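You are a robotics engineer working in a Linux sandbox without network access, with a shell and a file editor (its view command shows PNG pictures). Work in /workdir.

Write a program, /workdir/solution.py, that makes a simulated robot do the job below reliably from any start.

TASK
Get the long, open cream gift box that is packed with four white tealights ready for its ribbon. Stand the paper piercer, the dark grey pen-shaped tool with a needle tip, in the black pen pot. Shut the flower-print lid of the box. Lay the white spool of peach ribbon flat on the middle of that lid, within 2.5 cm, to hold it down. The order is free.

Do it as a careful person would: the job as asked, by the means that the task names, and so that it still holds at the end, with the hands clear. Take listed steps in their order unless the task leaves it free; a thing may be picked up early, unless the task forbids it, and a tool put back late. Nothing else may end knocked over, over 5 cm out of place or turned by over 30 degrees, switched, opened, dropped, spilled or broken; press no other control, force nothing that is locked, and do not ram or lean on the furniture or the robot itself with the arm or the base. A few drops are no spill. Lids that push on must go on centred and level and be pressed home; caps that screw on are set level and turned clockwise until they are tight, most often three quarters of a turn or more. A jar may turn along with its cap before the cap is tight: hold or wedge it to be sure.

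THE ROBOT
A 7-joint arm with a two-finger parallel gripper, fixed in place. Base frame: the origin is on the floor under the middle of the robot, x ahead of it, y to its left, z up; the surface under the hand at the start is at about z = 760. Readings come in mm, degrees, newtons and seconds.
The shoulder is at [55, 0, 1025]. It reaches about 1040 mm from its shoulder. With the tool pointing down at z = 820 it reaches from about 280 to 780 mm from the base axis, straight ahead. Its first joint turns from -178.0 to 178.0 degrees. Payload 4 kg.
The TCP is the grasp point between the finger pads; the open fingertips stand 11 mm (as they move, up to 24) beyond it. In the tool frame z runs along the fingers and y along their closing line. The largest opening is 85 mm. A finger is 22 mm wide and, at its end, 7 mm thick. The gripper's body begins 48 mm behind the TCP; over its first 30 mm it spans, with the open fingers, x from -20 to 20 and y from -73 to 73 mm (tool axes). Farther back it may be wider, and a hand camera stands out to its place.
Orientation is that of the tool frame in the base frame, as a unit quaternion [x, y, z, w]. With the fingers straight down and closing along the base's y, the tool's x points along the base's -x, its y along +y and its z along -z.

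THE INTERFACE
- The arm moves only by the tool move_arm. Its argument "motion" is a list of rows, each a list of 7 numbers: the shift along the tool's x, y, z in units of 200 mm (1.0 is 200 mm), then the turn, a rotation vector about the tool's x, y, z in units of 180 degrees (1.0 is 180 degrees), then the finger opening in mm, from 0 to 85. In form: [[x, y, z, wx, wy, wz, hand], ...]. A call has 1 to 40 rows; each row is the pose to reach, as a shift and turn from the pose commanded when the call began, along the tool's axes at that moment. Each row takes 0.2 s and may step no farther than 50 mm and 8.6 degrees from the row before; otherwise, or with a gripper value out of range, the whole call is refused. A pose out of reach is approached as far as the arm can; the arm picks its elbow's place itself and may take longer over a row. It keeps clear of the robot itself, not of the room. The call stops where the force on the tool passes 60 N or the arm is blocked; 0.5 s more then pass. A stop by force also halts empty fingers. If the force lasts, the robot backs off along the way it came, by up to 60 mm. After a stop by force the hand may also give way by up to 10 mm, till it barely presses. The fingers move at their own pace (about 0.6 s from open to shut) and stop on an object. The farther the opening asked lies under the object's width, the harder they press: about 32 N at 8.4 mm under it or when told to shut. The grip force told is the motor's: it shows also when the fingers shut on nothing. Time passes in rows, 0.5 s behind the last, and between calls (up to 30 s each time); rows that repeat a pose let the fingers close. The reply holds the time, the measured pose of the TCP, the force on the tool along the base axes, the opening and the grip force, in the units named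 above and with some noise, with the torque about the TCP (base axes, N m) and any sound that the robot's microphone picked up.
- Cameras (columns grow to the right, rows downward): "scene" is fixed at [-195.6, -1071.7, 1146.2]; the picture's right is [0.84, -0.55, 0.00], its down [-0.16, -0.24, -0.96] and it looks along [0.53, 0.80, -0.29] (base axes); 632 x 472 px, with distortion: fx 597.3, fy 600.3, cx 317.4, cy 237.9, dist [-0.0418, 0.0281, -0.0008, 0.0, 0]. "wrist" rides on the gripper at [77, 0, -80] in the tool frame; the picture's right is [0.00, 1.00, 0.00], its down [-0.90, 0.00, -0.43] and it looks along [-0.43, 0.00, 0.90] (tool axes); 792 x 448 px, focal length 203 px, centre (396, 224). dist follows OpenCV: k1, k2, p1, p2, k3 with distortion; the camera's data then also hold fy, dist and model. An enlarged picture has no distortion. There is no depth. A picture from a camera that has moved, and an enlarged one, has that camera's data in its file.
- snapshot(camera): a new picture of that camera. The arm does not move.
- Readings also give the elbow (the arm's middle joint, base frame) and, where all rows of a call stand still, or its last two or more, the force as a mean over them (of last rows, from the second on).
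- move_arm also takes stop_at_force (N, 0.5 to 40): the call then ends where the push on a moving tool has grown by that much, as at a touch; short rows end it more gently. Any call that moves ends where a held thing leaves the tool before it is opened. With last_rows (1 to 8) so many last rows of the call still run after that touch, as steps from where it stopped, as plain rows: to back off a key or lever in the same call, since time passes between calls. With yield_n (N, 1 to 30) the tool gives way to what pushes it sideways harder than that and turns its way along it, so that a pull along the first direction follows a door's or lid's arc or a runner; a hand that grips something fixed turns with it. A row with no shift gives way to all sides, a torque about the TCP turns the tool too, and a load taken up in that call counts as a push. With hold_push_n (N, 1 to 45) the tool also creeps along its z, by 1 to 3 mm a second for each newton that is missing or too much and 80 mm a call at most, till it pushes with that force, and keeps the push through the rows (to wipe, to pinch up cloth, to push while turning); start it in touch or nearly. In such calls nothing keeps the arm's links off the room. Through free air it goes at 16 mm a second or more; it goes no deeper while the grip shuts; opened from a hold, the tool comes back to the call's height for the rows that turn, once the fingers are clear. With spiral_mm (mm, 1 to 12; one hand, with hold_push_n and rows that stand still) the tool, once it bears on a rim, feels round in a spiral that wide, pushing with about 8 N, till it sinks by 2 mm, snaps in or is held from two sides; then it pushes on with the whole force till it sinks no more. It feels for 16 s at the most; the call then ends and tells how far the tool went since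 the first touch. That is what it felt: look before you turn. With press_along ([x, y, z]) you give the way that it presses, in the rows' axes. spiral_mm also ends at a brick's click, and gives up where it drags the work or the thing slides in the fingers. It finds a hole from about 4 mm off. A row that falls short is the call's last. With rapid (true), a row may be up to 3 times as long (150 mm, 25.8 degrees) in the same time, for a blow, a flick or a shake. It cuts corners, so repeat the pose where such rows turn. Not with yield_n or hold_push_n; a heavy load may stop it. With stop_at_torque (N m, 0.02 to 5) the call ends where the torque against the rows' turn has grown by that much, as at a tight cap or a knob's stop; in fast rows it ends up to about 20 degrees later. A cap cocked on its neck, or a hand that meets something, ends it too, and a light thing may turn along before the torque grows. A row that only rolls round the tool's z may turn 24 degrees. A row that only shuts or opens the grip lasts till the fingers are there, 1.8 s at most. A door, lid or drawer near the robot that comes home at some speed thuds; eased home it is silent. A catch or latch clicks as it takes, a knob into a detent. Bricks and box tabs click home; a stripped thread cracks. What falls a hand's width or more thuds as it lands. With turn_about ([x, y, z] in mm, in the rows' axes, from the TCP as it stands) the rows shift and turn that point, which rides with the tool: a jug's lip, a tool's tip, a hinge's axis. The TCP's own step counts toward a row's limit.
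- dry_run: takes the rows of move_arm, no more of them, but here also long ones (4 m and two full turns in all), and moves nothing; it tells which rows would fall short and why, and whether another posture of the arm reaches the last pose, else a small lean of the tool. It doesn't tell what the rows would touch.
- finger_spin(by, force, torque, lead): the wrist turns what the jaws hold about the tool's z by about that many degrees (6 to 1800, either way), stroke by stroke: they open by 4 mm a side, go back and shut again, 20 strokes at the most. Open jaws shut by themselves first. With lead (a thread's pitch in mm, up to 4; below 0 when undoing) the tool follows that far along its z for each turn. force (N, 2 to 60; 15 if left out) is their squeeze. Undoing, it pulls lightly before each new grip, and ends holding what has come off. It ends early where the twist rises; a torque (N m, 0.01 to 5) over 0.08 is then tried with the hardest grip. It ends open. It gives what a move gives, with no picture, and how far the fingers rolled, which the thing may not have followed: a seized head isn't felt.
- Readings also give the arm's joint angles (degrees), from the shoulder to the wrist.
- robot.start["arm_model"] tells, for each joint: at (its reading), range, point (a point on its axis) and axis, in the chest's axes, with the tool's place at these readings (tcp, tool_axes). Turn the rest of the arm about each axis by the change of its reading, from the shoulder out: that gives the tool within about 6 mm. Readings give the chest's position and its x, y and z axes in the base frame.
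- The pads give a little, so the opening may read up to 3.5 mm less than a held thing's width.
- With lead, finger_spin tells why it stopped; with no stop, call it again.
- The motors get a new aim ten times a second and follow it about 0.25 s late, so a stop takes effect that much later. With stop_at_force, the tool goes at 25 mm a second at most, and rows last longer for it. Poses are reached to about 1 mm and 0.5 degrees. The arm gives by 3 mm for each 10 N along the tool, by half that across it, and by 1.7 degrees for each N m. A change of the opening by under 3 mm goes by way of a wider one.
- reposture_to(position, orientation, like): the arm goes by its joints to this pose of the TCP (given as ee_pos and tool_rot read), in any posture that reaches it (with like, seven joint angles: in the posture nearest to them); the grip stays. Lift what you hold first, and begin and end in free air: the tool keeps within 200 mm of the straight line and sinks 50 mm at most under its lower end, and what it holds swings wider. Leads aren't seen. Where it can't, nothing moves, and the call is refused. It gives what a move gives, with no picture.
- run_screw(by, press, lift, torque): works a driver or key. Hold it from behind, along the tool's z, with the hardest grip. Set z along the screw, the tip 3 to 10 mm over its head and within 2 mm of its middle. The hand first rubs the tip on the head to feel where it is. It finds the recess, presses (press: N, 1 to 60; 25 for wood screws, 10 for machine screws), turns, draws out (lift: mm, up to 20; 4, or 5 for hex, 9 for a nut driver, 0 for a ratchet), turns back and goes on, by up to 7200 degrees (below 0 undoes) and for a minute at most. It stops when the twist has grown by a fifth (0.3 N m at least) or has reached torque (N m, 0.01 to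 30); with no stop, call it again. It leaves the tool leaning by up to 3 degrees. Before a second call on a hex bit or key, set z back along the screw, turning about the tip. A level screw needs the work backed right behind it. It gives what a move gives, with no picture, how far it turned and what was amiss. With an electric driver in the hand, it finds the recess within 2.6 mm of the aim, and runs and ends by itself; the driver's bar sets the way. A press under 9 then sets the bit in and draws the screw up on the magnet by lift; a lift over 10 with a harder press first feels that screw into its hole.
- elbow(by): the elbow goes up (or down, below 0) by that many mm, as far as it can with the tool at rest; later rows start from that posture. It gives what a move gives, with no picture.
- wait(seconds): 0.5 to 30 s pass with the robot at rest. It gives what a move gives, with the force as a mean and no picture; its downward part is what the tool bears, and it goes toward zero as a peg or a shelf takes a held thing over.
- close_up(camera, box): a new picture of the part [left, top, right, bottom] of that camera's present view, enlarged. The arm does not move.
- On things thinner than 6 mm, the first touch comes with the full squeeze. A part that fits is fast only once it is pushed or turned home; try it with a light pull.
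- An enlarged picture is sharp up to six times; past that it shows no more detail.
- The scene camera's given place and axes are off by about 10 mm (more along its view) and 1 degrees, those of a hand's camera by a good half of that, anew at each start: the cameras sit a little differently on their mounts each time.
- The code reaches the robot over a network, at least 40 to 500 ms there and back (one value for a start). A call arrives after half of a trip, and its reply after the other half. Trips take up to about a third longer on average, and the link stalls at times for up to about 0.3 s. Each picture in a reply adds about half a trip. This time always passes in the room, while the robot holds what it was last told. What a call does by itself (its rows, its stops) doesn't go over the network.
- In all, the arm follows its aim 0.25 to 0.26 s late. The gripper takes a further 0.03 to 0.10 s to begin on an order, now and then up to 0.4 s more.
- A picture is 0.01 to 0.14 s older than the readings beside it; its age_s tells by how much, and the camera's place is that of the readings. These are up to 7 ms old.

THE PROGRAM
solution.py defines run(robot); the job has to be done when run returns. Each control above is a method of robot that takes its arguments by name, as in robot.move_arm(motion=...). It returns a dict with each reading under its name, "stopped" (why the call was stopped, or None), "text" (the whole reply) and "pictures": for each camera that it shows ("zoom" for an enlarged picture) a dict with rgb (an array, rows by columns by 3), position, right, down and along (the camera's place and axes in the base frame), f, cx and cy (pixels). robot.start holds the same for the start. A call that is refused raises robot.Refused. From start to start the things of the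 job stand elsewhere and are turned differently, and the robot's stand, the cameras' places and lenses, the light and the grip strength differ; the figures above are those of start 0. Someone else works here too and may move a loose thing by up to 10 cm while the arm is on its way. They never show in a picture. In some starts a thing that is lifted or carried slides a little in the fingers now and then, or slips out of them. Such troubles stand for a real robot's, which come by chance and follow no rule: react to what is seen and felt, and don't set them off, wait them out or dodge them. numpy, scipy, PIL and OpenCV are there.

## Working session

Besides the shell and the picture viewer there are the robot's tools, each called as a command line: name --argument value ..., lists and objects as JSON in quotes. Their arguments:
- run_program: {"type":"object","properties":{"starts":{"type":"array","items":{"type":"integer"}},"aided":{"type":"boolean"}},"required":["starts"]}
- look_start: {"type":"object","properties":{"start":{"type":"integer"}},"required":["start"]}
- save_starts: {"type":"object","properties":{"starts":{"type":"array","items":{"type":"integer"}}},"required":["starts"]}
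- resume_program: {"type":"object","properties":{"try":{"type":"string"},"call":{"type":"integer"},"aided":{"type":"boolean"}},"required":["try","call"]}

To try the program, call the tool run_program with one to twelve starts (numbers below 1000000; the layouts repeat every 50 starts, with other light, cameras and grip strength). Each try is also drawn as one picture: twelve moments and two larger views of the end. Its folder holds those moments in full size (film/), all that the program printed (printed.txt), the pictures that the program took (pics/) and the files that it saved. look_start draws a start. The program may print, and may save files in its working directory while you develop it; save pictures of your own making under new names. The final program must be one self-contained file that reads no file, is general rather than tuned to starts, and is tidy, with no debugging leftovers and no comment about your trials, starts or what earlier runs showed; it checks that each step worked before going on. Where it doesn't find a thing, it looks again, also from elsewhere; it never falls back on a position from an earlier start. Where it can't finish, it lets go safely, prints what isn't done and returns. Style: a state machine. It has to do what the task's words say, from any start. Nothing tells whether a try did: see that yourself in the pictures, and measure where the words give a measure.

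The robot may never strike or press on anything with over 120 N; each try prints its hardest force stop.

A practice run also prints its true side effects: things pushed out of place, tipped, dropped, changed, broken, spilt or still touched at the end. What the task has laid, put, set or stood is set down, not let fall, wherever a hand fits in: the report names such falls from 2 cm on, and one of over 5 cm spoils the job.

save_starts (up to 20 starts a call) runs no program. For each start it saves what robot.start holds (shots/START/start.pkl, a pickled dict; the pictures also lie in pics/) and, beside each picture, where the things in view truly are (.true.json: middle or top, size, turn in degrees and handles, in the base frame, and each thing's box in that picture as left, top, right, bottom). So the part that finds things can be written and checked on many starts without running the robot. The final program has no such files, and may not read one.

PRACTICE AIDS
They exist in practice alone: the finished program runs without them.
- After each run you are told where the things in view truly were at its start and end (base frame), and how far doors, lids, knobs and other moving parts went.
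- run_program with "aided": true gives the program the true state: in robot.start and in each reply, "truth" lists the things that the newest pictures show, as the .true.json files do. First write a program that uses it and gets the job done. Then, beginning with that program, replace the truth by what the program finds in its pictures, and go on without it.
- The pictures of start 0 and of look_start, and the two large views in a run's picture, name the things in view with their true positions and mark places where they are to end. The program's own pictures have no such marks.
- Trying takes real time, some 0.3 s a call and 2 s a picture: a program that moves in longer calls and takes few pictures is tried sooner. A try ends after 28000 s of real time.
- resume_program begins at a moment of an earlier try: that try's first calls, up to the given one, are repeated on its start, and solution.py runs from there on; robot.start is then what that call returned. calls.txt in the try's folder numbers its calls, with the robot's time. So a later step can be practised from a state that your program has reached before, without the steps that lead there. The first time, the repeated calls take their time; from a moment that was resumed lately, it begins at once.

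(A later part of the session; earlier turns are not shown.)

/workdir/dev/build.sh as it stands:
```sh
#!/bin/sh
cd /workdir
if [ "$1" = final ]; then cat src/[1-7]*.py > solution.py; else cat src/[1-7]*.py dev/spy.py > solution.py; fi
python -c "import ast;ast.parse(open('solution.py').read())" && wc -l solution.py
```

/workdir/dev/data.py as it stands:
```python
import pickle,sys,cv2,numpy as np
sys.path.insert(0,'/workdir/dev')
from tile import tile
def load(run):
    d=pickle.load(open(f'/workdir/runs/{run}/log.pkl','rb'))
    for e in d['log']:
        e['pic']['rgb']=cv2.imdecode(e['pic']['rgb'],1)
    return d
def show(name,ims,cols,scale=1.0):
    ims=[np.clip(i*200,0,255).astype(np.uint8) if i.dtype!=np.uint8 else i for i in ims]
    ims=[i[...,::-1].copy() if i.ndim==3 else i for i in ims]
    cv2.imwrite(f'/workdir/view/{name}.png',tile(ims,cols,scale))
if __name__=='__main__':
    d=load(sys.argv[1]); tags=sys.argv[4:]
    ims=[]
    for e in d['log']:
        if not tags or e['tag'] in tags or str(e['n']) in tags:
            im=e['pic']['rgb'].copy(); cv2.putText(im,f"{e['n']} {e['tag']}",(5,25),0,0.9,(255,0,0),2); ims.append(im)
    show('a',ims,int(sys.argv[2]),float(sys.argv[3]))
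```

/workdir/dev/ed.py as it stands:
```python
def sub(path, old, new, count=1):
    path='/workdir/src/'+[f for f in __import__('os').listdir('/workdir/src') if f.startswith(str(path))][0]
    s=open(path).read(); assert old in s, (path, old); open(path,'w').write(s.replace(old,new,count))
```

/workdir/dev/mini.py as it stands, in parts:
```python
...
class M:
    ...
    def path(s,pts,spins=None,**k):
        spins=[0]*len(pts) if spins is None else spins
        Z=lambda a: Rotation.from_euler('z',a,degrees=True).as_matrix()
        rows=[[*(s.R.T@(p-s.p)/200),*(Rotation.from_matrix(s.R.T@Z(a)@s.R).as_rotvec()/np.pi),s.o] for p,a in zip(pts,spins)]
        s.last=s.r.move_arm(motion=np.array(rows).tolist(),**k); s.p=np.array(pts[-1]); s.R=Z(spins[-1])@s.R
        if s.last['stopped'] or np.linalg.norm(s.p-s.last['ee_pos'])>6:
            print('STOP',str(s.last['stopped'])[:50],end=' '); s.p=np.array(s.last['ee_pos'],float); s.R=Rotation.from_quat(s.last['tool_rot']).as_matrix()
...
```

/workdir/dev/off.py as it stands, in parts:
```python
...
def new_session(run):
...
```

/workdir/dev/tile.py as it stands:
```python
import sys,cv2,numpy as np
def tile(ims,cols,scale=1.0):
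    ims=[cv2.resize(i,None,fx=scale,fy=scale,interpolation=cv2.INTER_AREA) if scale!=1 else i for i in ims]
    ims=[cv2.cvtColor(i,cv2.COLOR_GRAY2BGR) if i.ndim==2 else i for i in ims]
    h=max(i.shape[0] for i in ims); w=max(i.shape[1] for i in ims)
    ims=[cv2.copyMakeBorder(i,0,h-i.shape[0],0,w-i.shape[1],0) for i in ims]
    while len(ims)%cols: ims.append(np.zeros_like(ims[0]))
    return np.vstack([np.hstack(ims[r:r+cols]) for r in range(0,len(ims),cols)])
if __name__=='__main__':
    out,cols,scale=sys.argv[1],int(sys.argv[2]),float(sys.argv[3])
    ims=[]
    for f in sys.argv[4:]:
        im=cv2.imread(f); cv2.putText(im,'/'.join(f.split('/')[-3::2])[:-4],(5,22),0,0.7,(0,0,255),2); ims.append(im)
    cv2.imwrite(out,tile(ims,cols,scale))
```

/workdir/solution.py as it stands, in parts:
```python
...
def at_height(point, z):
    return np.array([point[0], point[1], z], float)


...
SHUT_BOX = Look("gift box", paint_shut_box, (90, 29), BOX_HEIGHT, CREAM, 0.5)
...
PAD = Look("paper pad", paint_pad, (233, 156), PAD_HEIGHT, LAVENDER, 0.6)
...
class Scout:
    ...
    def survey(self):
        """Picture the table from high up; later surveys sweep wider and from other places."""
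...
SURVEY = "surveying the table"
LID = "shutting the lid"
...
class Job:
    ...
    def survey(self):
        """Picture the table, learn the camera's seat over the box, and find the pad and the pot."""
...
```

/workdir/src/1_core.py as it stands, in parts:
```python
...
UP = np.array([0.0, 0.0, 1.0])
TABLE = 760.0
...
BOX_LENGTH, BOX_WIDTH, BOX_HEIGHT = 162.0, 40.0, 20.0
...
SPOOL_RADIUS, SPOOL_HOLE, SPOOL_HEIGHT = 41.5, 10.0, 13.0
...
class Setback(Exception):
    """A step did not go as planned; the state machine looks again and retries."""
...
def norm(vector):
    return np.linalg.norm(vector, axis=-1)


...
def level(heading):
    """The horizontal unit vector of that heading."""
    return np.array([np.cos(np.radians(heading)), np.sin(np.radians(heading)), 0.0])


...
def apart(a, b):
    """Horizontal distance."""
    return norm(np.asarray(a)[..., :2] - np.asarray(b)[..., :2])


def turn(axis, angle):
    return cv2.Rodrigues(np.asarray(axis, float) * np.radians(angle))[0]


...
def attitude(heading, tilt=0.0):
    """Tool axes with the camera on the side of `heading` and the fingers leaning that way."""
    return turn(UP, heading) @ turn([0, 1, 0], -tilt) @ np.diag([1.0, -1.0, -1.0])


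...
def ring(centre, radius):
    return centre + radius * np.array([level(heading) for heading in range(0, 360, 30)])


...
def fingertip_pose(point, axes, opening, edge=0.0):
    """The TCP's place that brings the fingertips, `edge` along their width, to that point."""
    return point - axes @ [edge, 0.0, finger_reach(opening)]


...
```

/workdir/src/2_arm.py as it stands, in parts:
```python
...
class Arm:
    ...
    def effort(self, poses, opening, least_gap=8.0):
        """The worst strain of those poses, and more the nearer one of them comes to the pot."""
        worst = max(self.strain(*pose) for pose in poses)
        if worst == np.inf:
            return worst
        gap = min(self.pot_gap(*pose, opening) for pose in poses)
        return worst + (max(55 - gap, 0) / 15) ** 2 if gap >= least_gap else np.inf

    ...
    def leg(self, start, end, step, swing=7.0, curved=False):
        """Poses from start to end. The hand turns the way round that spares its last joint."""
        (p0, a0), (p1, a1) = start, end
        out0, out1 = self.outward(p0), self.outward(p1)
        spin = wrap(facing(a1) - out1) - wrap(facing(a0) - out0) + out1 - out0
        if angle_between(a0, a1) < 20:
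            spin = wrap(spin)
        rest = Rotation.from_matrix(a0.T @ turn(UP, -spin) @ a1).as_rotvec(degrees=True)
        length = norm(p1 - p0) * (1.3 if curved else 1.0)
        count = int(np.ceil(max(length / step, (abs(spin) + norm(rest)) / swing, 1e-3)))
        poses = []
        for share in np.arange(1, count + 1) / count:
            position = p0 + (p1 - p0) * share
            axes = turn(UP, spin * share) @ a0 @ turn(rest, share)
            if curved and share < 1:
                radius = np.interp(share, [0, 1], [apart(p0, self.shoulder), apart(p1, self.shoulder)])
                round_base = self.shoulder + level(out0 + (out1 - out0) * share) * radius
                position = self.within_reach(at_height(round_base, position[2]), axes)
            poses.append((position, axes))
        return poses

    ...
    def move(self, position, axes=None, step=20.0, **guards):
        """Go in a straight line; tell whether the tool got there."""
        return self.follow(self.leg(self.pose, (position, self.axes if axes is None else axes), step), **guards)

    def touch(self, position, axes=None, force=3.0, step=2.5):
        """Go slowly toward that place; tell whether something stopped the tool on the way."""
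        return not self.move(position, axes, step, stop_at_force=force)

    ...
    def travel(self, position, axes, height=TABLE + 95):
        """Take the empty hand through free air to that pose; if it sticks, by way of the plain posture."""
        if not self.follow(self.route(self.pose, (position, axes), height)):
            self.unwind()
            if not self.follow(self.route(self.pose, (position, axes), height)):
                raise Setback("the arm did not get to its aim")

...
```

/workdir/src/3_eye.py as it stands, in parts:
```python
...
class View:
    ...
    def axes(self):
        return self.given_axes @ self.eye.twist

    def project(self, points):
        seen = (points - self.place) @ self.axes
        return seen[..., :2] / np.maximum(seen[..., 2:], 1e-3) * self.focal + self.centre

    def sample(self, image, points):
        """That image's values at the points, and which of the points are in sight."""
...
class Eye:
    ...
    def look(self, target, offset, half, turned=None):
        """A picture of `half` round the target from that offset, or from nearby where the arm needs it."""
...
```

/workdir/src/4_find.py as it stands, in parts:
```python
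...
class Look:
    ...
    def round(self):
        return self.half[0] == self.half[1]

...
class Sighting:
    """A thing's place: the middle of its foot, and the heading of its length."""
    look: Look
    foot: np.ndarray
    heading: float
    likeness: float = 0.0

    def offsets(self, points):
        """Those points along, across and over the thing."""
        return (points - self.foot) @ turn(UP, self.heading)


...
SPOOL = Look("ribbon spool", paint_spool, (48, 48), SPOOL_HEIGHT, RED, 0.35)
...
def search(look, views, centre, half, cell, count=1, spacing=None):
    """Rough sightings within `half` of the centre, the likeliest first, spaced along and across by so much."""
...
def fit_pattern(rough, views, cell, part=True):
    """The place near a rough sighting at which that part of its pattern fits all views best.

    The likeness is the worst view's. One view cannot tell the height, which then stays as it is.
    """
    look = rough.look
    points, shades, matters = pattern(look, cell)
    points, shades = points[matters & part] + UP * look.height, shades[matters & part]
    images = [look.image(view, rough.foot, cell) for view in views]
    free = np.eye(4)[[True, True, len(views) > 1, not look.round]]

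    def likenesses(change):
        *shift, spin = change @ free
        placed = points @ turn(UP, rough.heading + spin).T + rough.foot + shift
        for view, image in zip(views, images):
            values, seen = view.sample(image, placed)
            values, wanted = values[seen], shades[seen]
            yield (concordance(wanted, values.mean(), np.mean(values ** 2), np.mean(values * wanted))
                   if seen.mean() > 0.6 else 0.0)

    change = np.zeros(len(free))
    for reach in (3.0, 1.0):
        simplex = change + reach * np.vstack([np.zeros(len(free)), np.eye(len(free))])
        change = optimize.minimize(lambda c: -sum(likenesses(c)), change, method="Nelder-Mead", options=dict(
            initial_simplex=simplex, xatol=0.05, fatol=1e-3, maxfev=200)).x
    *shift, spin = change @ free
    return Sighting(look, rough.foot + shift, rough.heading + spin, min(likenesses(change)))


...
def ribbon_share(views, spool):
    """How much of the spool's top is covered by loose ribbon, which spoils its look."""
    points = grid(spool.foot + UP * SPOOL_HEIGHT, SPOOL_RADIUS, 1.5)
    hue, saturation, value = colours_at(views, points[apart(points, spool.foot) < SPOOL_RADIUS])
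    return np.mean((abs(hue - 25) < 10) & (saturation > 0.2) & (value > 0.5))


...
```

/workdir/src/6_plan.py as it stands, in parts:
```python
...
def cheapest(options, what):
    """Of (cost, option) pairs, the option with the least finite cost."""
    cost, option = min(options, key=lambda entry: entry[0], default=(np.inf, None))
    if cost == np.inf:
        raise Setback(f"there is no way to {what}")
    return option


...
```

View /workdir/runs/047_start71/film.png

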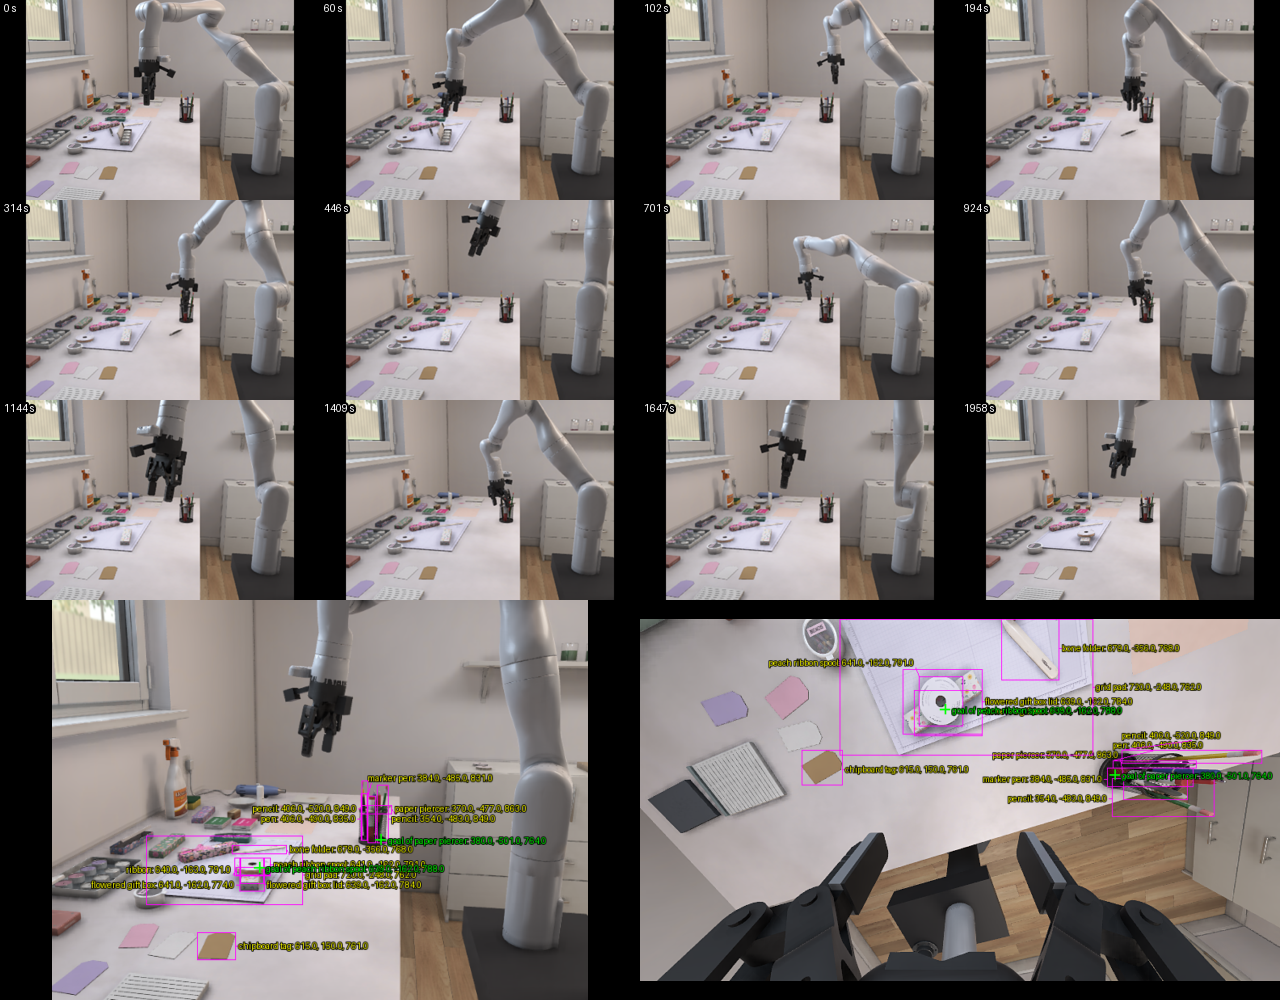

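```bash
cd /workdir && python - <<'E'
import glob,collections
c=collections.Counter(); n=collections.Counter()
for f in sorted(glob.glob('runs/0[34]*/trace.txt')):
    st=None
    for l in open(f):
        if l.startswith('--'): st=l.split()[1]; n[st]+=1
        if l.startswith('!!'): c[st,l.strip()[11:]]+=1
for k,v in sorted(c.items()): print(v,'of',n[k[0]],k)
E
grep -E "^--|^!!|left the tool|plan_spool|plan_wind|plan_laying|away_from|REFUSED" runs/047_start73/trace.txt | cut -c1-210 | sed -n '/find_spool/,$p' | head -50
```

```text
1 of 75 ('bring_spool', 'the shut box is no longer where it was')
1 of 75 ('bring_spool', 'what was held slipped out')
1 of 54 ('check_spool', 'the ribbon spool was not found')
6 of 275 ('find_piercer', 'the arm did not get to its aim')
72 of 275 ('find_piercer', 'the paper piercer was not found')
7 of 85 ('find_spool', 'the ribbon spool was not found')
9 of 73 ('lay_spool', 'the spool does not meet the lid')
9 of 73 ('lay_spool', 'there is no way to bring the spool over the lid')
1 of 73 ('lay_spool', 'what was held slipped out')
9 of 90 ('shift_piercer', 'something is in the way of the fingers')
1 of 90 ('shift_piercer', 'the fingers missed the piercer')
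2 of 90 ('shift_piercer', 'the paper piercer is no longer where it was')
9 of 90 ('shift_piercer', 'what was held slipped out')
6 of 62 ('survey', 'the pen pot was not found')
3 of 100 ('take_piercer', 'the arm did not get to its aim')
3 of 100 ('take_piercer', 'the piercer has slid in the fingers')
43 of 100 ('take_piercer', 'what was held slipped out')
2 of 78 ('take_spool', 'the fingers missed the spool')
1 of 78 ('take_spool', 'the ribbon spool is no longer where it was')
-- find_spool 
-- take_spool 
      away_from_pad [0.0, 1.0, 0.0] 0.0s
      plan_winding [SpoolGrip(heading=108.0, tilt=5) Winding(sweep=138, roll=([ 2.5000000e+01, -1.5308085e-15,  0.0000000e+00]), draw=([4.8985872e-16, 8.0000000e+00, 0.0000000e+00]))] 1.0s
-- bring_spool 
164 move 22 t 390.1 [543.8, -49.7, 819.2] F [0.5, -2.0, -0.6] w 72.6 [-27, 38, -31, 110, 42, 30, -39] stopped in row 19: the held thing left the tool; the command
!! SETBACK what was held slipped out
-- recover 
-- find_spool 
!! SETBACK the ribbon spool was not found
-- recover 
-- find_spool 
!! SETBACK the ribbon spool was not found
-- recover 
-- find_spool 
-- take_spool 
      away_from_pad None 0.0s
      plan_spool_grip SpoolGrip(heading=60, tilt=0) 0.2s
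!! SETBACK the fingers missed the spool
-- recover 
-- find_spool 
!! SETBACK the ribbon spool was not found
-- recover 
-- find_spool 
!! SETBACK the ribbon spool was not found
-- recover 
-- find_spool 
!! SETBACK the ribbon spool was not found
-- recover 
-- find_spool 
-- take_spool 
      away_from_pad None 0.0s
      plan_spool_grip SpoolGrip(heading=330, tilt=0) 0.2s
-- bring_spool 
-- lay_spool <gift box/shut_box [590.9, -110.9, 765.0] h100.6 L0.59>
      plan_laying SpoolGrip(heading=310, tilt=0) 0.1s
!! SETBACK the spool does not meet the lid
-- recover 
-- find_spool 
-- take_spool 
      away_from_pad None 0.0s
      plan_spool_grip SpoolGrip(heading=330, tilt=0) 0.2s
-- bring_spool 
-- lay_spool <gift box/shut_box [591.4, -111.0, 765.0] h100.3 L0.59>
      plan_laying SpoolGrip(heading=310, tilt=0) 0.1s
!! SETBACK the spool does not meet the lid
-- recover 
-- find_spool 
-- take_spool 
      away_from_pad None 0.0s
```

View /workdir/runs/047_start73/film.png

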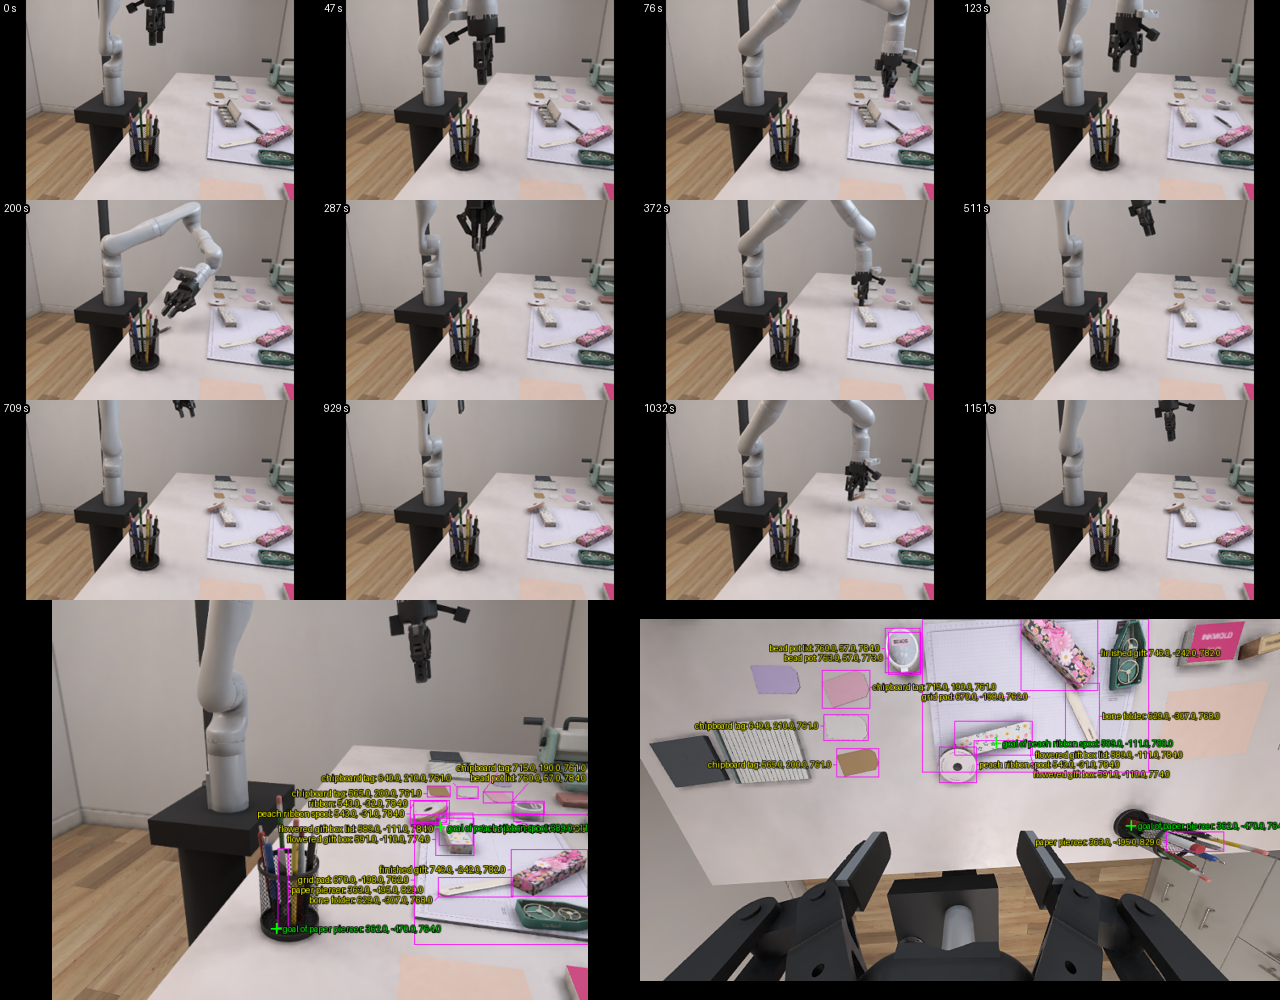

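```bash
cd /workdir && grep -n -B12 -A22 "^172 move" runs/047_start71/trace.txt | cut -c1-170 | head -50; python - <<'E'
import sys; sys.path.insert(0,'/workdir/dev')
from off import *
d,arm,eye,views=new_session('047_start71')
P=np.array([380,-501,760.])
vs=[v for v in views('find_piercer','find_spool','check_spool') if v.e['n']>175 and v.sample(v.grey,ring(P+UP*120,50)[None])[1].all()]
vs.sort(key=lambda v:-v.focal/norm(v.place-P-UP*120))
ims=[]
for v in vs[:8]:
    c=v.project(P+UP*110); r=int(95*v.focal/((P+UP*110-v.place)@v.axes[:,2]))
    im=cv2.getRectSubPix(v.colour,(2*r,2*r),tuple(map(float,c))); ims.append(cv2.resize(im,(380,380),interpolation=cv2.INTER_CUBIC))
show('a',ims,4)
E
```

```text
338-163 move 20 t 357.9 [467.1, -213.1, 828.0] F [-0.3, 0.2, -0.2] w 23.8 [17, 62, 28, 85, 28, 71, -135] 
339-164 pic
340-      refine <paper piercer/piercer [439.6, -253.8, 760.0] h238.7 L0.94> 0.1s
341-165 move 8 t 360.2 [463.8, -212.6, 790.4] F [-0.4, 0.4, 0.4] w 23.8 [17, 66, 28, 85, 26, 68, -137] 
342-166 move 7 t 362.1 [462.8, -214.1, 781.5] F [0.8, 0.6, 0.7] w 23.8 [17, 67, 28, 85, 26, 67, -137] stopped in row 6: the force on the tool changed by as much a
343-167 move 3 t 363.7 [463.8, -214.4, 781.6] F [-0.4, -0.1, 0.1] w 10.2 [17, 67, 28, 85, 26, 67, -137] 
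344-168 pic
345-      slip_mark 42 0.0s
346-169 move 12 t 366.8 [462.9, -212.4, 902.5] F [-1.6, 0.6, -0.1] w 10.2 [-22, 28, 8, 97, -4, 54, -89] 
347-170 pic
348-      slip_mark 38 0.0s
349-171 move 40 t 375.5 [400.4, -446.5, 1074.4] F [-0.5, 0.0, 0.0] w 0.0 [-57, 36, -29, 58, 33, 91, 88] 
350:172 move 3 t 376.2 [400.6, -446.7, 1074.3] F [-0.2, -0.4, -0.7] w 0.0 [-57, 36, -29, 58, 33, 91, 88] stopped in row 1: the held thing left the tool; the commande
351-!! SETBACK what was held slipped out
352--- recover 
353-173 move 3 t 377.6 [400.6, -446.7, 1074.2] F [0.0, 0.1, -0.1] w 24.2 [-57, 36, -29, 58, 33, 91, 88] 
354-174 move 8 t 379.8 [400.5, -446.8, 1124.0] F [0.2, 0.2, 0.5] w 24.2 [-55, 36, -28, 48, 33, 99, 92] 
355-175 move 20 t 384.4 [333.4, -356.4, 1069.1] F [0.4, -0.1, -0.3] w 85.3 [-64, 12, -14, 90, 4, 68, -4] 
356-176 repo 0 t 385.8 [332.8, -357.6, 1070.2] F [-0.4, 0.1, -0.2] w 85.3 [-54, 12, -2, 89, 0, 69, 0] 
357--- measure_pot 
358--- find_piercer 
359-177 move 12 t 388.8 [406.3, -365.6, 890.3] F [-0.4, 0.1, 0.5] w 85.3 [-27, 36, 18, 90, 5, 56, -94] 
360-178 pic
361-179 move 10 t 391.6 [420.2, -368.5, 895.1] F [-0.4, -0.5, -0.4] w 85.3 [-46, 32, -4, 93, 8, 48, -30] 
362-180 pic
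363-181 move 10 t 394.3 [417.3, -403.3, 917.5] F [0.7, 0.5, -0.6] w 85.3 [-52, 40, 4, 73, -12, 72, -58] 
364-182 pic
365-      search [<paper piercer/piercer [354.6, -476.7, 763.0] h40.0 L0.48> <paper piercer/piercer [412.6, -486.7, 763.0] h115.0 L0.22> <paper piercer/piercer [380.6, -5
366-      refine <paper piercer/piercer [367.3, -476.1, 792.8] h47.4 L0.33> 0.2s
367-      refine <paper piercer/piercer [391.1, -471.9, 761.1] h165.0 L0.39> 0.2s
368-      refine <paper piercer/piercer [378.5, -526.8, 762.5] h162.6 L0.02> 0.2s
369-      refine <paper piercer/piercer [338.2, -499.2, 728.7] h65.7 L0.36> 0.2s
370-      refine <paper piercer/piercer [356.1, -503.8, 744.8] h7.7 L0.10> 0.2s
371-      refine <paper piercer/piercer [391.1, -471.9, 761.0] h-15.3 L0.39> 0.2s
372-      refine <paper piercer/piercer [362.5, -508.5, 781.8] h147.4 L0.13> 0.2s
```

View /workdir/view/a.png

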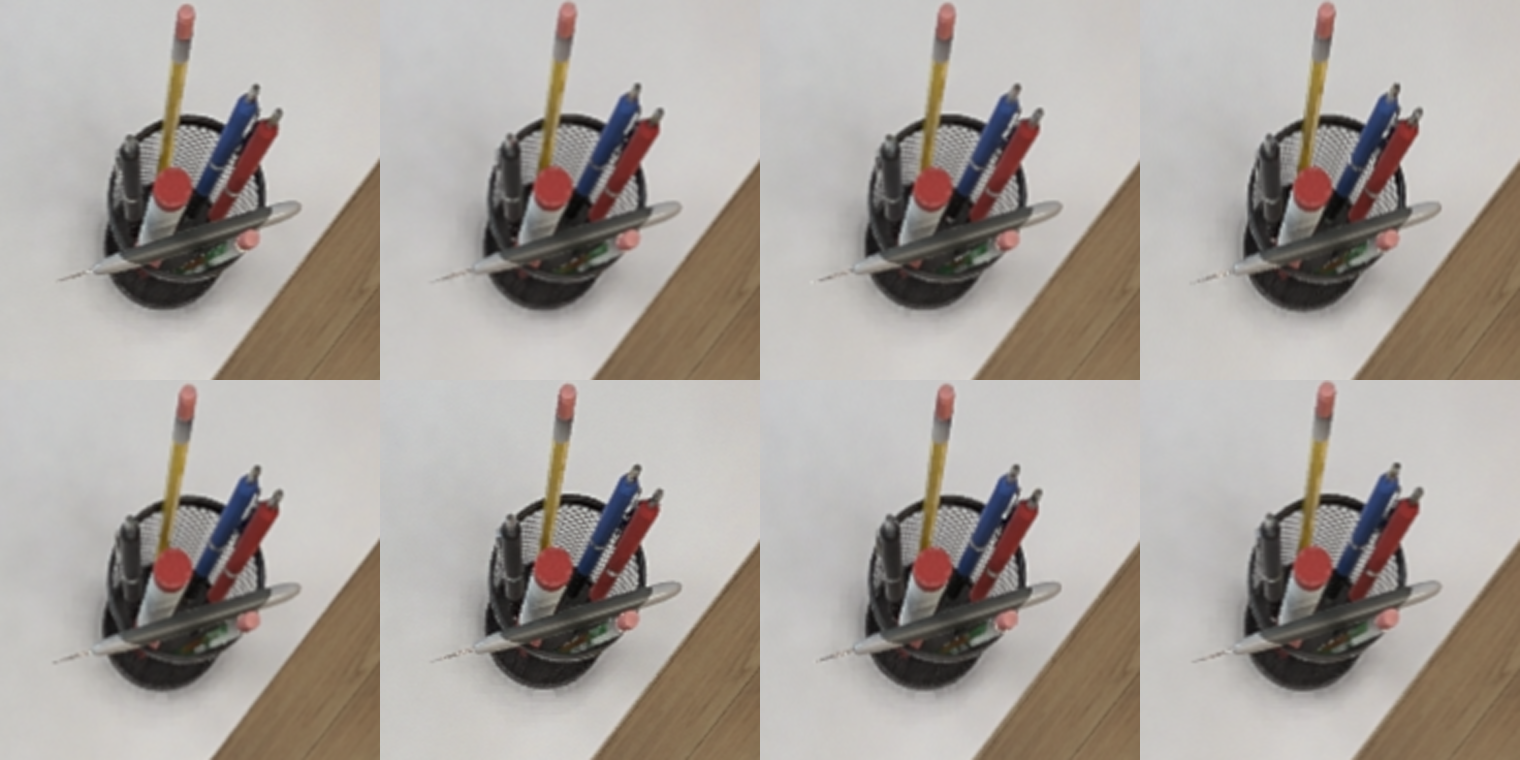

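```bash
cd /workdir && sed -n '/^164 move/,$p' runs/047_start73/trace.txt | grep -E "refine <ribbon.*\[5[2-6].\.., -[0-9][0-9]?\.|^!!|^-- (take|lay)|move.* w 7[0-9]\.|stopped" | cut -c1-170 | head -60; grep -B3 -A2 REFUSED runs/047_start71/trace.txt | cut -c1-200; python dev/data.py 047_start73 3 0.6 172 174 176
```

```text
164 move 22 t 390.1 [543.8, -49.7, 819.2] F [0.5, -2.0, -0.6] w 72.6 [-27, 38, -31, 110, 42, 30, -39] stopped in row 19: the held thing left the tool; the command
!! SETBACK what was held slipped out
      refine <ribbon spool/spool [547.1, -31.4, 780.6] h0.0 L0.57> 0.1s
      refine <ribbon spool/spool [557.2, -81.4, 780.0] h0.0 L0.27> 0.1s
      refine <ribbon spool/spool [546.7, -31.5, 782.5] h0.0 L0.57> 0.1s
!! SETBACK the ribbon spool was not found
      refine <ribbon spool/spool [546.9, -31.4, 781.1] h0.0 L0.56> 0.1s
      refine <ribbon spool/spool [558.2, -81.1, 785.3] h0.0 L0.28> 0.1s
!! SETBACK the ribbon spool was not found
      refine <ribbon spool/spool [547.0, -31.4, 780.9] h0.0 L0.57> 0.1s
      refine <ribbon spool/spool [557.2, -81.6, 779.5] h0.0 L0.27> 0.1s
      refine <ribbon spool/spool [548.3, -32.0, 779.1] h0.0 L0.65> 0.1s
-- take_spool 
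      refine <ribbon spool/spool [545.5, -32.3, 779.1] h0.0 L0.56> 0.0s
318 move 6 t 649.8 [548.5, -32.0, 795.7] F [0.5, 0.3, 0.2] w 85.0 [-27, 48, -38, 95, 37, 50, 33] stopped in row 4: the force on the tool changed by as much a
320 move 3 t 652.1 [549.1, -31.7, 799.4] F [-0.2, -0.4, 4.3] w 72.8 [-27, 48, -38, 96, 37, 49, 33] 
!! SETBACK the fingers missed the spool
      refine <ribbon spool/spool [544.0, -29.3, 782.0] h0.0 L0.55> 0.1s
      refine <ribbon spool/spool [556.5, -78.4, 786.2] h0.0 L0.29> 0.1s
      refine <ribbon spool/spool [544.2, -29.2, 781.5] h0.0 L0.57> 0.1s
      refine <ribbon spool/spool [556.7, -78.7, 785.0] h0.0 L0.29> 0.1s
      refine <ribbon spool/spool [555.3, -77.8, 778.1] h0.0 L0.28> 0.1s
      refine <ribbon spool/spool [543.6, -28.7, 780.9] h0.0 L0.47> 0.1s
!! SETBACK the ribbon spool was not found
      refine <ribbon spool/spool [544.2, -29.2, 781.4] h0.0 L0.57> 0.1s
      refine <ribbon spool/spool [556.7, -78.3, 785.7] h0.0 L0.29> 0.1s
!! SETBACK the ribbon spool was not found
      refine <ribbon spool/spool [544.0, -29.2, 782.5] h0.0 L0.57> 0.1s
      refine <ribbon spool/spool [556.6, -78.3, 786.2] h0.0 L0.30> 0.1s
      refine <ribbon spool/spool [544.0, -29.3, 781.3] h0.0 L0.40> 0.1s
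!! SETBACK the ribbon spool was not found
      refine <ribbon spool/spool [544.2, -29.3, 781.4] h0.0 L0.57> 0.1s
      refine <ribbon spool/spool [556.6, -78.4, 786.3] h0.0 L0.29> 0.1s
      refine <ribbon spool/spool [545.3, -29.8, 779.5] h0.0 L0.67> 0.1s
-- take_spool 
      refine <ribbon spool/spool [541.9, -28.4, 779.5] h0.0 L0.46> 0.0s
-- lay_spool <gift box/shut_box [590.9, -110.9, 765.0] h100.6 L0.59>
543 move 11 t 1029.6 [590.8, -110.5, 811.5] F [-0.2, -0.4, 0.5] w 83.8 [-26, 48, -26, 83, 24, 54, -56] stopped in row 4: the force on the tool changed by as much a
!! SETBACK the spool does not meet the lid
546 move 12 t 1035.7 [545.0, -29.8, 789.8] F [-0.4, -0.4, 1.4] w 83.8 [-22, 46, -29, 96, 29, 45, -51] stopped in row 12: the force on the tool changed by as much 
      refine <ribbon spool/spool [543.3, -29.8, 780.3] h0.0 L0.60> 0.1s
      refine <ribbon spool/spool [556.9, -80.2, 774.9] h0.0 L0.26> 0.1s
-- take_spool 
      refine <ribbon spool/spool [541.3, -29.1, 780.3] h0.0 L0.48> 0.0s
-- lay_spool <gift box/shut_box [591.4, -111.0, 765.0] h100.3 L0.59>
574 move 11 t 1082.4 [591.6, -112.0, 811.0] F [0.2, 0.8, 0.2] w 82.7 [-17, 46, -8, 84, 7, 51, -43] stopped in row 4: the force on the tool changed by as much a
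!! SETBACK the spool does not meet the lid
577 move 12 t 1088.4 [544.6, -29.8, 792.6] F [-1.6, -0.6, 1.0] w 82.7 [-11, 42, -12, 97, 12, 42, -36] stopped in row 12: the force on the tool changed by as much 
      refine <ribbon spool/spool [542.2, -30.8, 780.8] h0.0 L0.64> 0.1s
      refine <ribbon spool/spool [558.9, -79.0, 784.1] h0.0 L0.29> 0.1s
-- take_spool 
      refine <ribbon spool/spool [540.6, -30.7, 780.8] h0.0 L0.52> 0.0s
-- lay_spool <gift box/shut_box [592.8, -111.2, 765.0] h99.8 L0.59>
605 move 11 t 1134.6 [592.8, -111.5, 812.5] F [0.8, -0.1, -0.8] w 82.2 [-15, 46, -6, 83, 5, 52, -42] stopped in row 3: the force on the tool changed by as much a
!! SETBACK the spool does not meet the lid
608 move 12 t 1141.0 [542.6, -31.0, 795.2] F [0.3, -0.2, 0.6] w 82.2 [-15, 43, -17, 97, 16, 42, -10] stopped in row 12: the force on the tool changed by as much 
      needle_end [0.000 -7.711] 0.0s
      needle_end [0.001 280.857] 0.0s
      needle_end [-0.000 186.763] 0.0s
505 move_arm REFUSED row 5 steps farther than a row can; nothing moved
-- recover 
506 move 3 t 1138.8 [601.3, 413.5, 889.3] F [-0.1, -0.4, -0.1] w 85.3 [31, 51, -21, 60, 26, 60, -39] 
```

View /workdir/view/a.png

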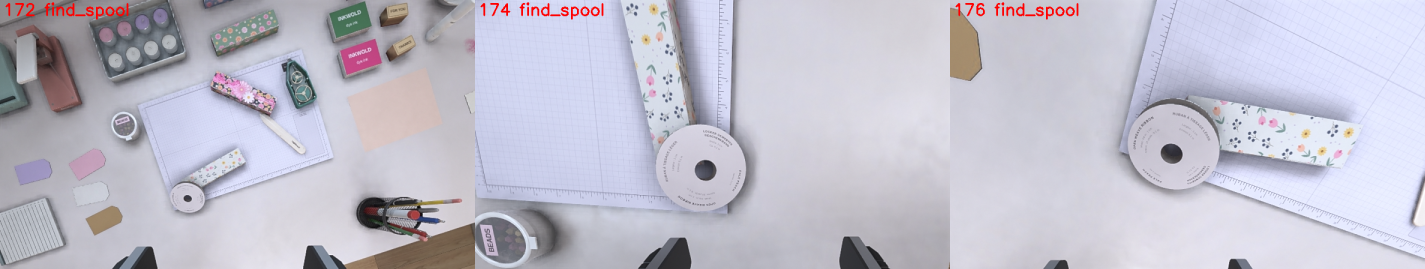

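```bash
cd /workdir && grep -E "^(49[5-9]|50[0-9]) " runs/047_start71/trace.txt | cut -c1-200; sed -n '/^504 pic/,/^505 /p' runs/047_start71/trace.txt | grep -v needle | cut -c1-140 | head -14
```

```text
495 move 5 t 1122.5 [512.4, 509.3, 890.2] F [0.9, 0.5, 0.7] w 85.3 [41, 52, -23, 60, 28, 60, -40] 
496 pic
497 move 5 t 1124.2 [583.4, 427.7, 890.0] F [0.3, 0.2, 0.2] w 85.3 [21, 53, -37, 62, 28, 59, 6] 
498 pic
499 move 11 t 1130.2 [545.0, 418.1, 879.5] F [0.0, -0.3, 0.1] w 85.3 [48, 43, -3, 81, 34, 44, -74] 
500 pic
501 move 11 t 1133.1 [574.7, 440.5, 889.0] F [-0.5, 0.5, -0.4] w 85.3 [22, 54, -37, 62, 29, 59, 6] 
502 pic
503 move 7 t 1135.2 [600.8, 414.2, 889.3] F [0.6, -0.6, 0.6] w 85.3 [31, 51, -21, 61, 26, 60, -39] 
504 pic
505 move_arm REFUSED row 5 steps farther than a row can; nothing moved
506 move 3 t 1138.8 [601.3, 413.5, 889.3] F [-0.1, -0.4, -0.1] w 85.3 [31, 51, -21, 60, 26, 60, -39] 
507 move 8 t 1141.0 [600.4, 415.4, 939.4] F [-0.3, 0.1, 0.0] w 85.3 [31, 49, -21, 56, 25, 67, -36] 
508 move 10 t 1143.7 [419.5, 273.6, 1069.9] F [-0.4, 0.5, -0.2] w 85.3 [9, 16, -37, 88, 11, 70, -9] 
509 repo 0 t 1146.2 [417.6, 273.9, 1069.2] F [0.7, 0.3, 0.1] w 85.3 [37, 12, -1, 89, 0, 69, 0] 
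504 pic
      search [<paper piercer/piercer [625.9, 439.8, 763.0] h10.0 L0.58> <paper piercer/piercer [669.9, 439.8, 763.0] h170.0 L0.55> <paper pi
      refine <paper piercer/piercer [627.4, 440.8, 759.0] h6.8 L0.65> 0.2s
      refine <paper piercer/piercer [677.8, 440.4, 759.4] h172.3 L0.68> 0.2s
      refine <paper piercer/piercer [631.7, 469.3, 756.5] h176.9 L0.68> 0.2s
      refine <paper piercer/piercer [594.7, 494.6, 756.6] h101.4 L0.50> 0.2s
      refine <paper piercer/piercer [689.6, 494.2, 761.1] h84.3 L0.55> 0.2s
      refine <paper piercer/piercer [592.2, 505.8, 753.1] h100.9 L0.67> 0.2s
      refine <paper piercer/piercer [692.0, 510.6, 758.3] h86.4 L0.71> 0.2s
      refine <paper piercer/piercer [677.8, 440.4, 759.4] h-7.7 L0.68> 0.2s
      refine <paper piercer/piercer [675.4, 473.6, 756.1] h13.2 L0.68> 0.2s
      refine <paper piercer/piercer [675.4, 473.6, 756.0] h13.1 L0.68> 0.2s
505 move_arm REFUSED row 5 steps farther than a row can; nothing moved
```

```bash
cd /workdir && python - <<'E'
import sys; sys.path.insert(0,'dev')
from ed import sub
sub(2,'''        length = norm(p1 - p0) * (1.3 if curved else 1.0)
''','''        radii = apart([p0, p1], self.shoulder)
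        length = max(1.3 * norm(p1 - p0), np.radians(abs(out1 - out0)) * radii.max()) if curved else norm(p1 - p0)
''')
sub(2,'''                radius = np.interp(share, [0, 1], [apart(p0, self.shoulder), apart(p1, self.shoulder)])
                round_base = self.shoulder + level(out0 + (out1 - out0) * share) * radius
''','''                round_base = self.shoulder + level(out0 + (out1 - out0) * share) * np.interp(share, [0, 1], radii)
''')
sub(4,'''    """A thing's place: the middle of its foot, and the heading of its length."""
    look: Look
    foot: np.ndarray
    heading: float
    likeness: float = 0.0
''','''    """A thing's place: the middle of its foot, the heading of its length, and how steeply it rises that way."""
    look: Look
    foot: np.ndarray
    heading: float
    likeness: float = 0.0
    slope: float = 0.0
''')
sub(4,'''    The likeness is the worst view's. One view cannot tell the height, which then stays as it is.
''','''    The likeness is the worst view's. One view cannot tell the height, which then stays as it is.
    A level thing stays level.
''')
sub(4,'''    free = np.eye(4)[[True, True, len(views) > 1, not look.round]]

    def likenesses(change):
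        *shift, spin = change @ free
        placed = points @ turn(UP, rough.heading + spin).T + rough.foot + shift
        for view''','''    leaning = bool(rough.slope)
    free = np.diag([1, 1, 1, 1 + 4 * leaning, 2])[[True, True, len(views) > 1, leaning or not look.round, leaning]]

    def changed(change):
        *shift, spin, rise = change @ free
        return Sighting(look, rough.foot + shift, rough.heading + spin, slope=rough.slope + rise)

    def likenesses(trial):
        placed = points @ turn([0, 1, 0], trial.slope) @ turn(UP, -trial.heading) + trial.foot
        for view''')
sub(4,'''        change = optimize.minimize(lambda c: -sum(likenesses(c)), change, method="Nelder-Mead", options=dict(
            initial_simplex=simplex, xatol=0.05, fatol=1e-3, maxfev=200)).x
    *shift, spin = change @ free
    return Sighting(look, rough.foot + shift, rough.heading + spin, min(likenesses(change)))
''','''        change = optimize.minimize(lambda c: -sum(likenesses(changed(c))), change, method="Nelder-Mead",
                                   options=dict(initial_simplex=simplex, xatol=0.05, fatol=1e-3, maxfev=200)).x
    return replace(changed(change), likeness=min(likenesses(changed(change))))
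''')
E
cat > /tmp/s1.py <<'E'
import sys; sys.path.insert(0,'/workdir/dev')
from off import *
import re
for run in sys.argv[1:]:
    d,arm,eye,views=new_session(run)
    lines=open(f'/workdir/runs/{run}/trace.txt').read().split('\n')
    pics=[]; seen=set()
    for i,l in enumerate(lines):
        m=re.match(r'(\d+) pic',l)
        if m: pics.append(int(m[1]))
        m=re.search(r'refine <ribbon spool/spool \[(.*?)\] h\S+ L(\S+)>',l)
        if m and float(m[2])>0.33 and 'search' in ''.join(lines[i-3:i]):
            foot=np.array(eval(m[1])); key=tuple((foot/15).round())
            if key in seen: continue
            seen.add(key)
            vs=views(*pics[-3:]); f=fit_pattern(Sighting(SPOOL,foot,0.),vs,1.0)
            ls=[fit_pattern(replace(f,heading=h,slope=20.),vs,1.0) for h in (0,120,240)]
            b=max(ls,key=lambda s:s.likeness)
            print(run,pics[-1],f.foot.round(),'L %.2f rib %.2f |'%(f.likeness,ribbon_share(vs,f)),b.foot.round(),'L %.2f h %.0f slope %.0f'%(b.likeness,b.heading,b.slope),[(round(float(s.likeness),2),round(s.slope)) for s in ls],flush=True)
E
export OMP_NUM_THREADS=1; cd runs; (timeout 560 python /tmp/s1.py 047_* 045_* > /tmp/o1 2>&1 &) ; timeout 560 python /tmp/s1.py 046_* 041_* 03[0-6]_* > /tmp/o2 2>&1; sleep 5; cat /tmp/o1 /tmp/o2 | awk '{print}' | cut -c1-150 | sort -k8,8 | head -150 | awk '$0!~/L 0.(8|9). rib/' ; cat /tmp/o1 /tmp/o2 | grep -E "L 0.(8|9). rib" | grep -o "slope [-0-9]*" | sort | uniq -c
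```

```text
                    ~~~~~~~~~~~^^^^^
                  ~~~~^^^^^^^^^^^^^^^^^^^^^^^^^^^^^^^^^^^^^
    d,arm,eye,views=new_session(run)
    d=load(run); r=Fake(d['start']); arm=Arm(r); eye=Eye(r,arm)
    d=pickle.load(open(f'/workdir/runs/{run}/log.pkl','rb'))
  File "/tmp/s1.py", line 5, in <module>
  File "/workdir/dev/data.py", line 5, in load
  File "/workdir/dev/off.py", line 37, in new_session
Traceback (most recent call last):
046_start69 154 [ 576. -158.  774.] L 0.33 rib 0.00 | [ 577. -156.  775.] L 0.34 h 8 slope 15 [(0.34, 15), (0.32, 8), (0.33, -8)]
041_start22 133 [ 608. -174.  782.] L 0.34 rib 0.01 | [ 609. -175.  782.] L 0.34 h 154 slope -5 [(0.34, 12), (0.34, -5), (0.33, 9)]
041_start25 156 [ 327. -629.  777.] L 0.34 rib 0.00 | [ 330. -627.  777.] L 0.35 h 48 slope 14 [(0.35, 14), (0.35, 14), (0.34, 22)]
045_start52 259 [ 657. -175.  783.] L 0.34 rib 0.01 | [ 659. -175.  781.] L 0.34 h 168 slope -7 [(0.33, 15), (0.34, -7), (0.34, 10)]
045_start53 133 [ 626. -161.  776.] L 0.34 rib 0.00 | [ 627. -157.  777.] L 0.34 h 78 slope 17 [(0.34, 14), (0.34, 17), (0.34, -12)]
046_start62 134 [ 295. -593.  775.] L 0.34 rib 0.00 | [ 297. -591.  776.] L 0.35 h 4 slope 10 [(0.35, 10), (0.35, -9), (0.35, 2)]
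046_start66 148 [ 331. -557.  776.] L 0.34 rib 0.00 | [ 333. -556.  777.] L 0.35 h 6 slope 10 [(0.35, 10), (0.33, 16), (0.33, -11)]
046_start67 175 [ 259. -628.  775.] L 0.34 rib 0.00 | [ 262. -627.  775.] L 0.35 h 8 slope 11 [(0.35, 11), (0.35, -11), (0.34, 13)]
047_start78 133 [ 558. -175.  783.] L 0.34 rib 0.01 | [ 560. -174.  781.] L 0.34 h 18 slope 6 [(0.34, 6), (0.34, -14), (0.34, 9)]
046_start64 200 [ 331. -628.  774.] L 0.35 rib 0.00 | [ 333. -626.  776.] L 0.36 h -9 slope 15 [(0.36, 15), (0.35, -15), (0.35, 13)]
045_start55 111 [ 550. -630.  762.] L 0.77 rib 0.16 | [ 549. -630.  762.] L 0.78 h 165 slope 0 [(0.78, 2), (0.78, 0), (0.78, -1)]
FileNotFoundError: [Errno 2] No such file or directory: '/workdir/runs/030_start9/log.pkl'
045_start53 133 [606. -73. 781.] L 0.34 rib 0.01 | [608. -76. 780.] L 0.35 h 112 slope -13 [(0.34, 2), (0.35, -13), (0.35, 16)]
046_start69 132 [720. -59. 759.] L 0.77 rib 0.00 | [720. -59. 759.] L 0.78 h 266 slope -1 [(0.78, -3), (0.78, 2), (0.78, -1)]
047_start73 178 [547. -31. 781.] L 0.57 rib 0.00 | [554. -32. 782.] L 0.90 h -9 slope 30 [(0.9, 30), (0.63, 25), (0.9, 30)]
047_start73 313 [548. -32. 779.] L 0.65 rib 0.00 | [554. -33. 782.] L 0.85 h -11 slope 30 [(0.85, 30), (0.85, -30), (0.73, 29)]
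     14 slope -0
      9 slope -1
      1 slope -3
     19 slope 0
     11 slope 1
      1 slope 4
```

```bash
cd /workdir && python - <<'E'
import sys; sys.path.insert(0,'dev')
from ed import sub
sub(4,'''    """The best fit near a rough sighting. The piercer may have one flank in a neighbour's shadow."""
''','''    """The best fit near a rough sighting.

    The piercer may have one flank in a neighbour's shadow, and the spool may lean on something.
    """
''')
sub(4,'''        fits += [replace(fit, likeness=fit.likeness - 0.15) for fit in halves]
''','''        fits += [replace(fit, likeness=fit.likeness - 0.15) for fit in halves]
    if rough.look is SPOOL and len(views) > 1 and 0.3 < fits[0].likeness < 0.85:
        leaning = [fit_pattern(replace(fits[0], heading=way, slope=20.0), views, cell) for way in range(0, 360, 90)]
        fits += [replace(fit, likeness=fit.likeness - 0.06) for fit in leaning if fit.slope > 10]
''')
sub(6,'''def layings(arm, tilt, box):''','''def plan_levelling(arm, spool):
    """A pose of the shut fingers just beyond the leaning spool's high rim."""
    options = []
    for heading, tilt in product(range(0, 360, 30), range(0, 31, 10)):
        axes = attitude(heading, tilt)
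        pose = fingertip_pose(spool.foot + level(spool.heading) * (SPOOL_RADIUS + 14), axes, 0), axes
        options.append((arm.effort([pose], 0) + (tilt / 10) ** 2, pose))
    return cheapest(options, "push the spool level")


def layings(arm, tilt, box):''')
sub(7,'''        return self.take_spool

''','''        return self.level_spool if spool.slope else self.take_spool

    def level_spool(self):
        """Push at its high rim until it has slid off what it leans on."""
        arm, downhill = self.arm, -level(self.spool.heading)
        position, axes = plan_levelling(arm, self.spool)
        arm.opening = 0
        arm.travel(position + UP * 60, axes, TABLE + 110)
        arm.touch(position, step=4)
        arm.move(arm.position + UP * 3)
        arm.touch(arm.position + downhill * 70, force=6, step=4)
        self.scout.places[SPOOL.name] = self.spool.foot + downhill * 45
        raise Setback("the spool did not lie flat")

''')
sub(7,'''        if abs(along) > 15 or abs(across) > 10 or abs(height - BOX_HEIGHT) > 9:
            raise Setback("the spool is not on the middle of the lid")''','''        if abs(along) > 15 or abs(across) > 10 or abs(height - BOX_HEIGHT) > 9 or spool.slope:
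            raise Setback("the spool does not lie flat on the middle of the lid")''')
E
sed -n '160,172p' runs/047_start73/calls.txt; grep -n -E "^16[4-9] " runs/047_start73/trace.txt | cut -c1-120; ls dev; cat /tmp/prep*.py 2>/dev/null | head -30
```

```text
160 375.0 s move_arm
161 377.1 s wait
162 378.4 s move_arm
163 385.7 s move_arm
164 390.1 s move_arm
165 391.6 s move_arm
166 393.8 s move_arm
167 396.2 s move_arm
168 399.2 s reposture_to
169 400.1 s move_arm
170 400.9 s reposture_to
171 402.5 s move_arm
172 402.7 s close_up
324:164 move 22 t 390.1 [543.8, -49.7, 819.2] F [0.5, -2.0, -0.6] w 72.6 [-27, 38, -31, 110, 42, 30, -39] stopped in row
327:165 move 3 t 391.6 [544.3, -46.9, 819.4] F [-0.8, -0.5, 0.0] w 85.0 [-26, 38, -31, 110, 42, 30, -39] 
328:166 move 8 t 393.8 [543.8, -47.9, 869.9] F [-0.1, -1.0, -0.5] w 85.0 [-31, 33, -36, 107, 35, 37, -33] 
329:167 move 8 t 396.2 [508.9, -42.4, 1069.5] F [-0.7, -0.2, -0.6] w 85.0 [-42, 18, -50, 88, 17, 71, -15] 
330:168 repo 0 t 399.2 [507.6, -44.7, 1069.8] F [0.5, -0.3, -0.2] w 85.0 [-6, 12, 0, 89, 0, 69, 0] 
332:169 move 1 t 400.1 [507.7, -44.7, 1069.5] F [0.5, -0.4, 0.0] w 85.0 [-6, 12, 0, 89, 0, 69, 0] 
aided1.py
base.py
build.sh
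data.py
ed.py
exp1.py
exp2.py
exp3.py
exp4.py
exp5.py
exp6.py
exp7.py
mini.py
mkexp.py
mont.py
off.py
spy.py
tile.py
tr.sh
v0.py
v1.py
v2.py
v3.py
v4.py
v5.py
```

```bash
cd /workdir && cat > dev/prep.py <<'E'
"""prep.py RUN 'statements': dev build + a hook that restores what that run knew"""
import sys,os,re,pickle
os.system('sh /workdir/dev/build.sh')
run=sys.argv[1]; d=pickle.load(open(f'/workdir/runs/{run}/log.pkl','rb')); sh,tw=d['log'][-1]['seat']
t=open(f'/workdir/runs/{run}/trace.txt').read()
pad=max(re.findall(r'refine <paper pad/pad (\[.*?\]) h(\S+) L(\S+)>',t),key=lambda m:float(m[2]))
box=max(re.findall(r'refine <gift box/shut_box (\[.*?\]) h(\S+) L(\S+)>',t),key=lambda m:float(m[2]))
open('/workdir/solution.py','a').write(f'''
def prepare(job):
    job.eye.shift,job.eye.twist,job.eye.doubt=np.array({sh.tolist()}),np.array({tw.tolist()}),0.04
    job.scout.pad=Sighting(PAD,np.array({pad[0]}),{pad[1]},0.7)
    job.box=Sighting(SHUT_BOX,at_height({box[0]},765),{box[1]},0.7)
    job.done={{SURVEY,LID}}
    job.scout.survey()
    {sys.argv[2]}
''')
E
python dev/prep.py 047_start73 "job.done.add(PIERCER_IN_POT); job.scout.places[SPOOL.name]=np.array([544.,-49,763])"; tail -8 solution.py
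```

```text
1873 solution.py

def prepare(job):
    job.eye.shift,job.eye.twist,job.eye.doubt=np.array([3.669044634819261, 3.5111029470186144, 4.618991184639413]),np.array([[0.9999593573845416, -0.006552751211521244, 0.006192336445514572], [0.006579832721242351, 0.9999688337208811, -0.004363185563479218], [-0.006163552583941314, 0.004403752770171353, 0.9999713083789376]]),0.04
    job.scout.pad=Sighting(PAD,np.array([671.7, -197.5, 760.0]),90.0,0.7)
    job.box=Sighting(SHUT_BOX,at_height([592.5, -112.4, 764.4],765),100.7,0.7)
    job.done={SURVEY,LID}
    job.scout.survey()
    job.done.add(PIERCER_IN_POT); job.scout.places[SPOOL.name]=np.array([544.,-49,763])
```

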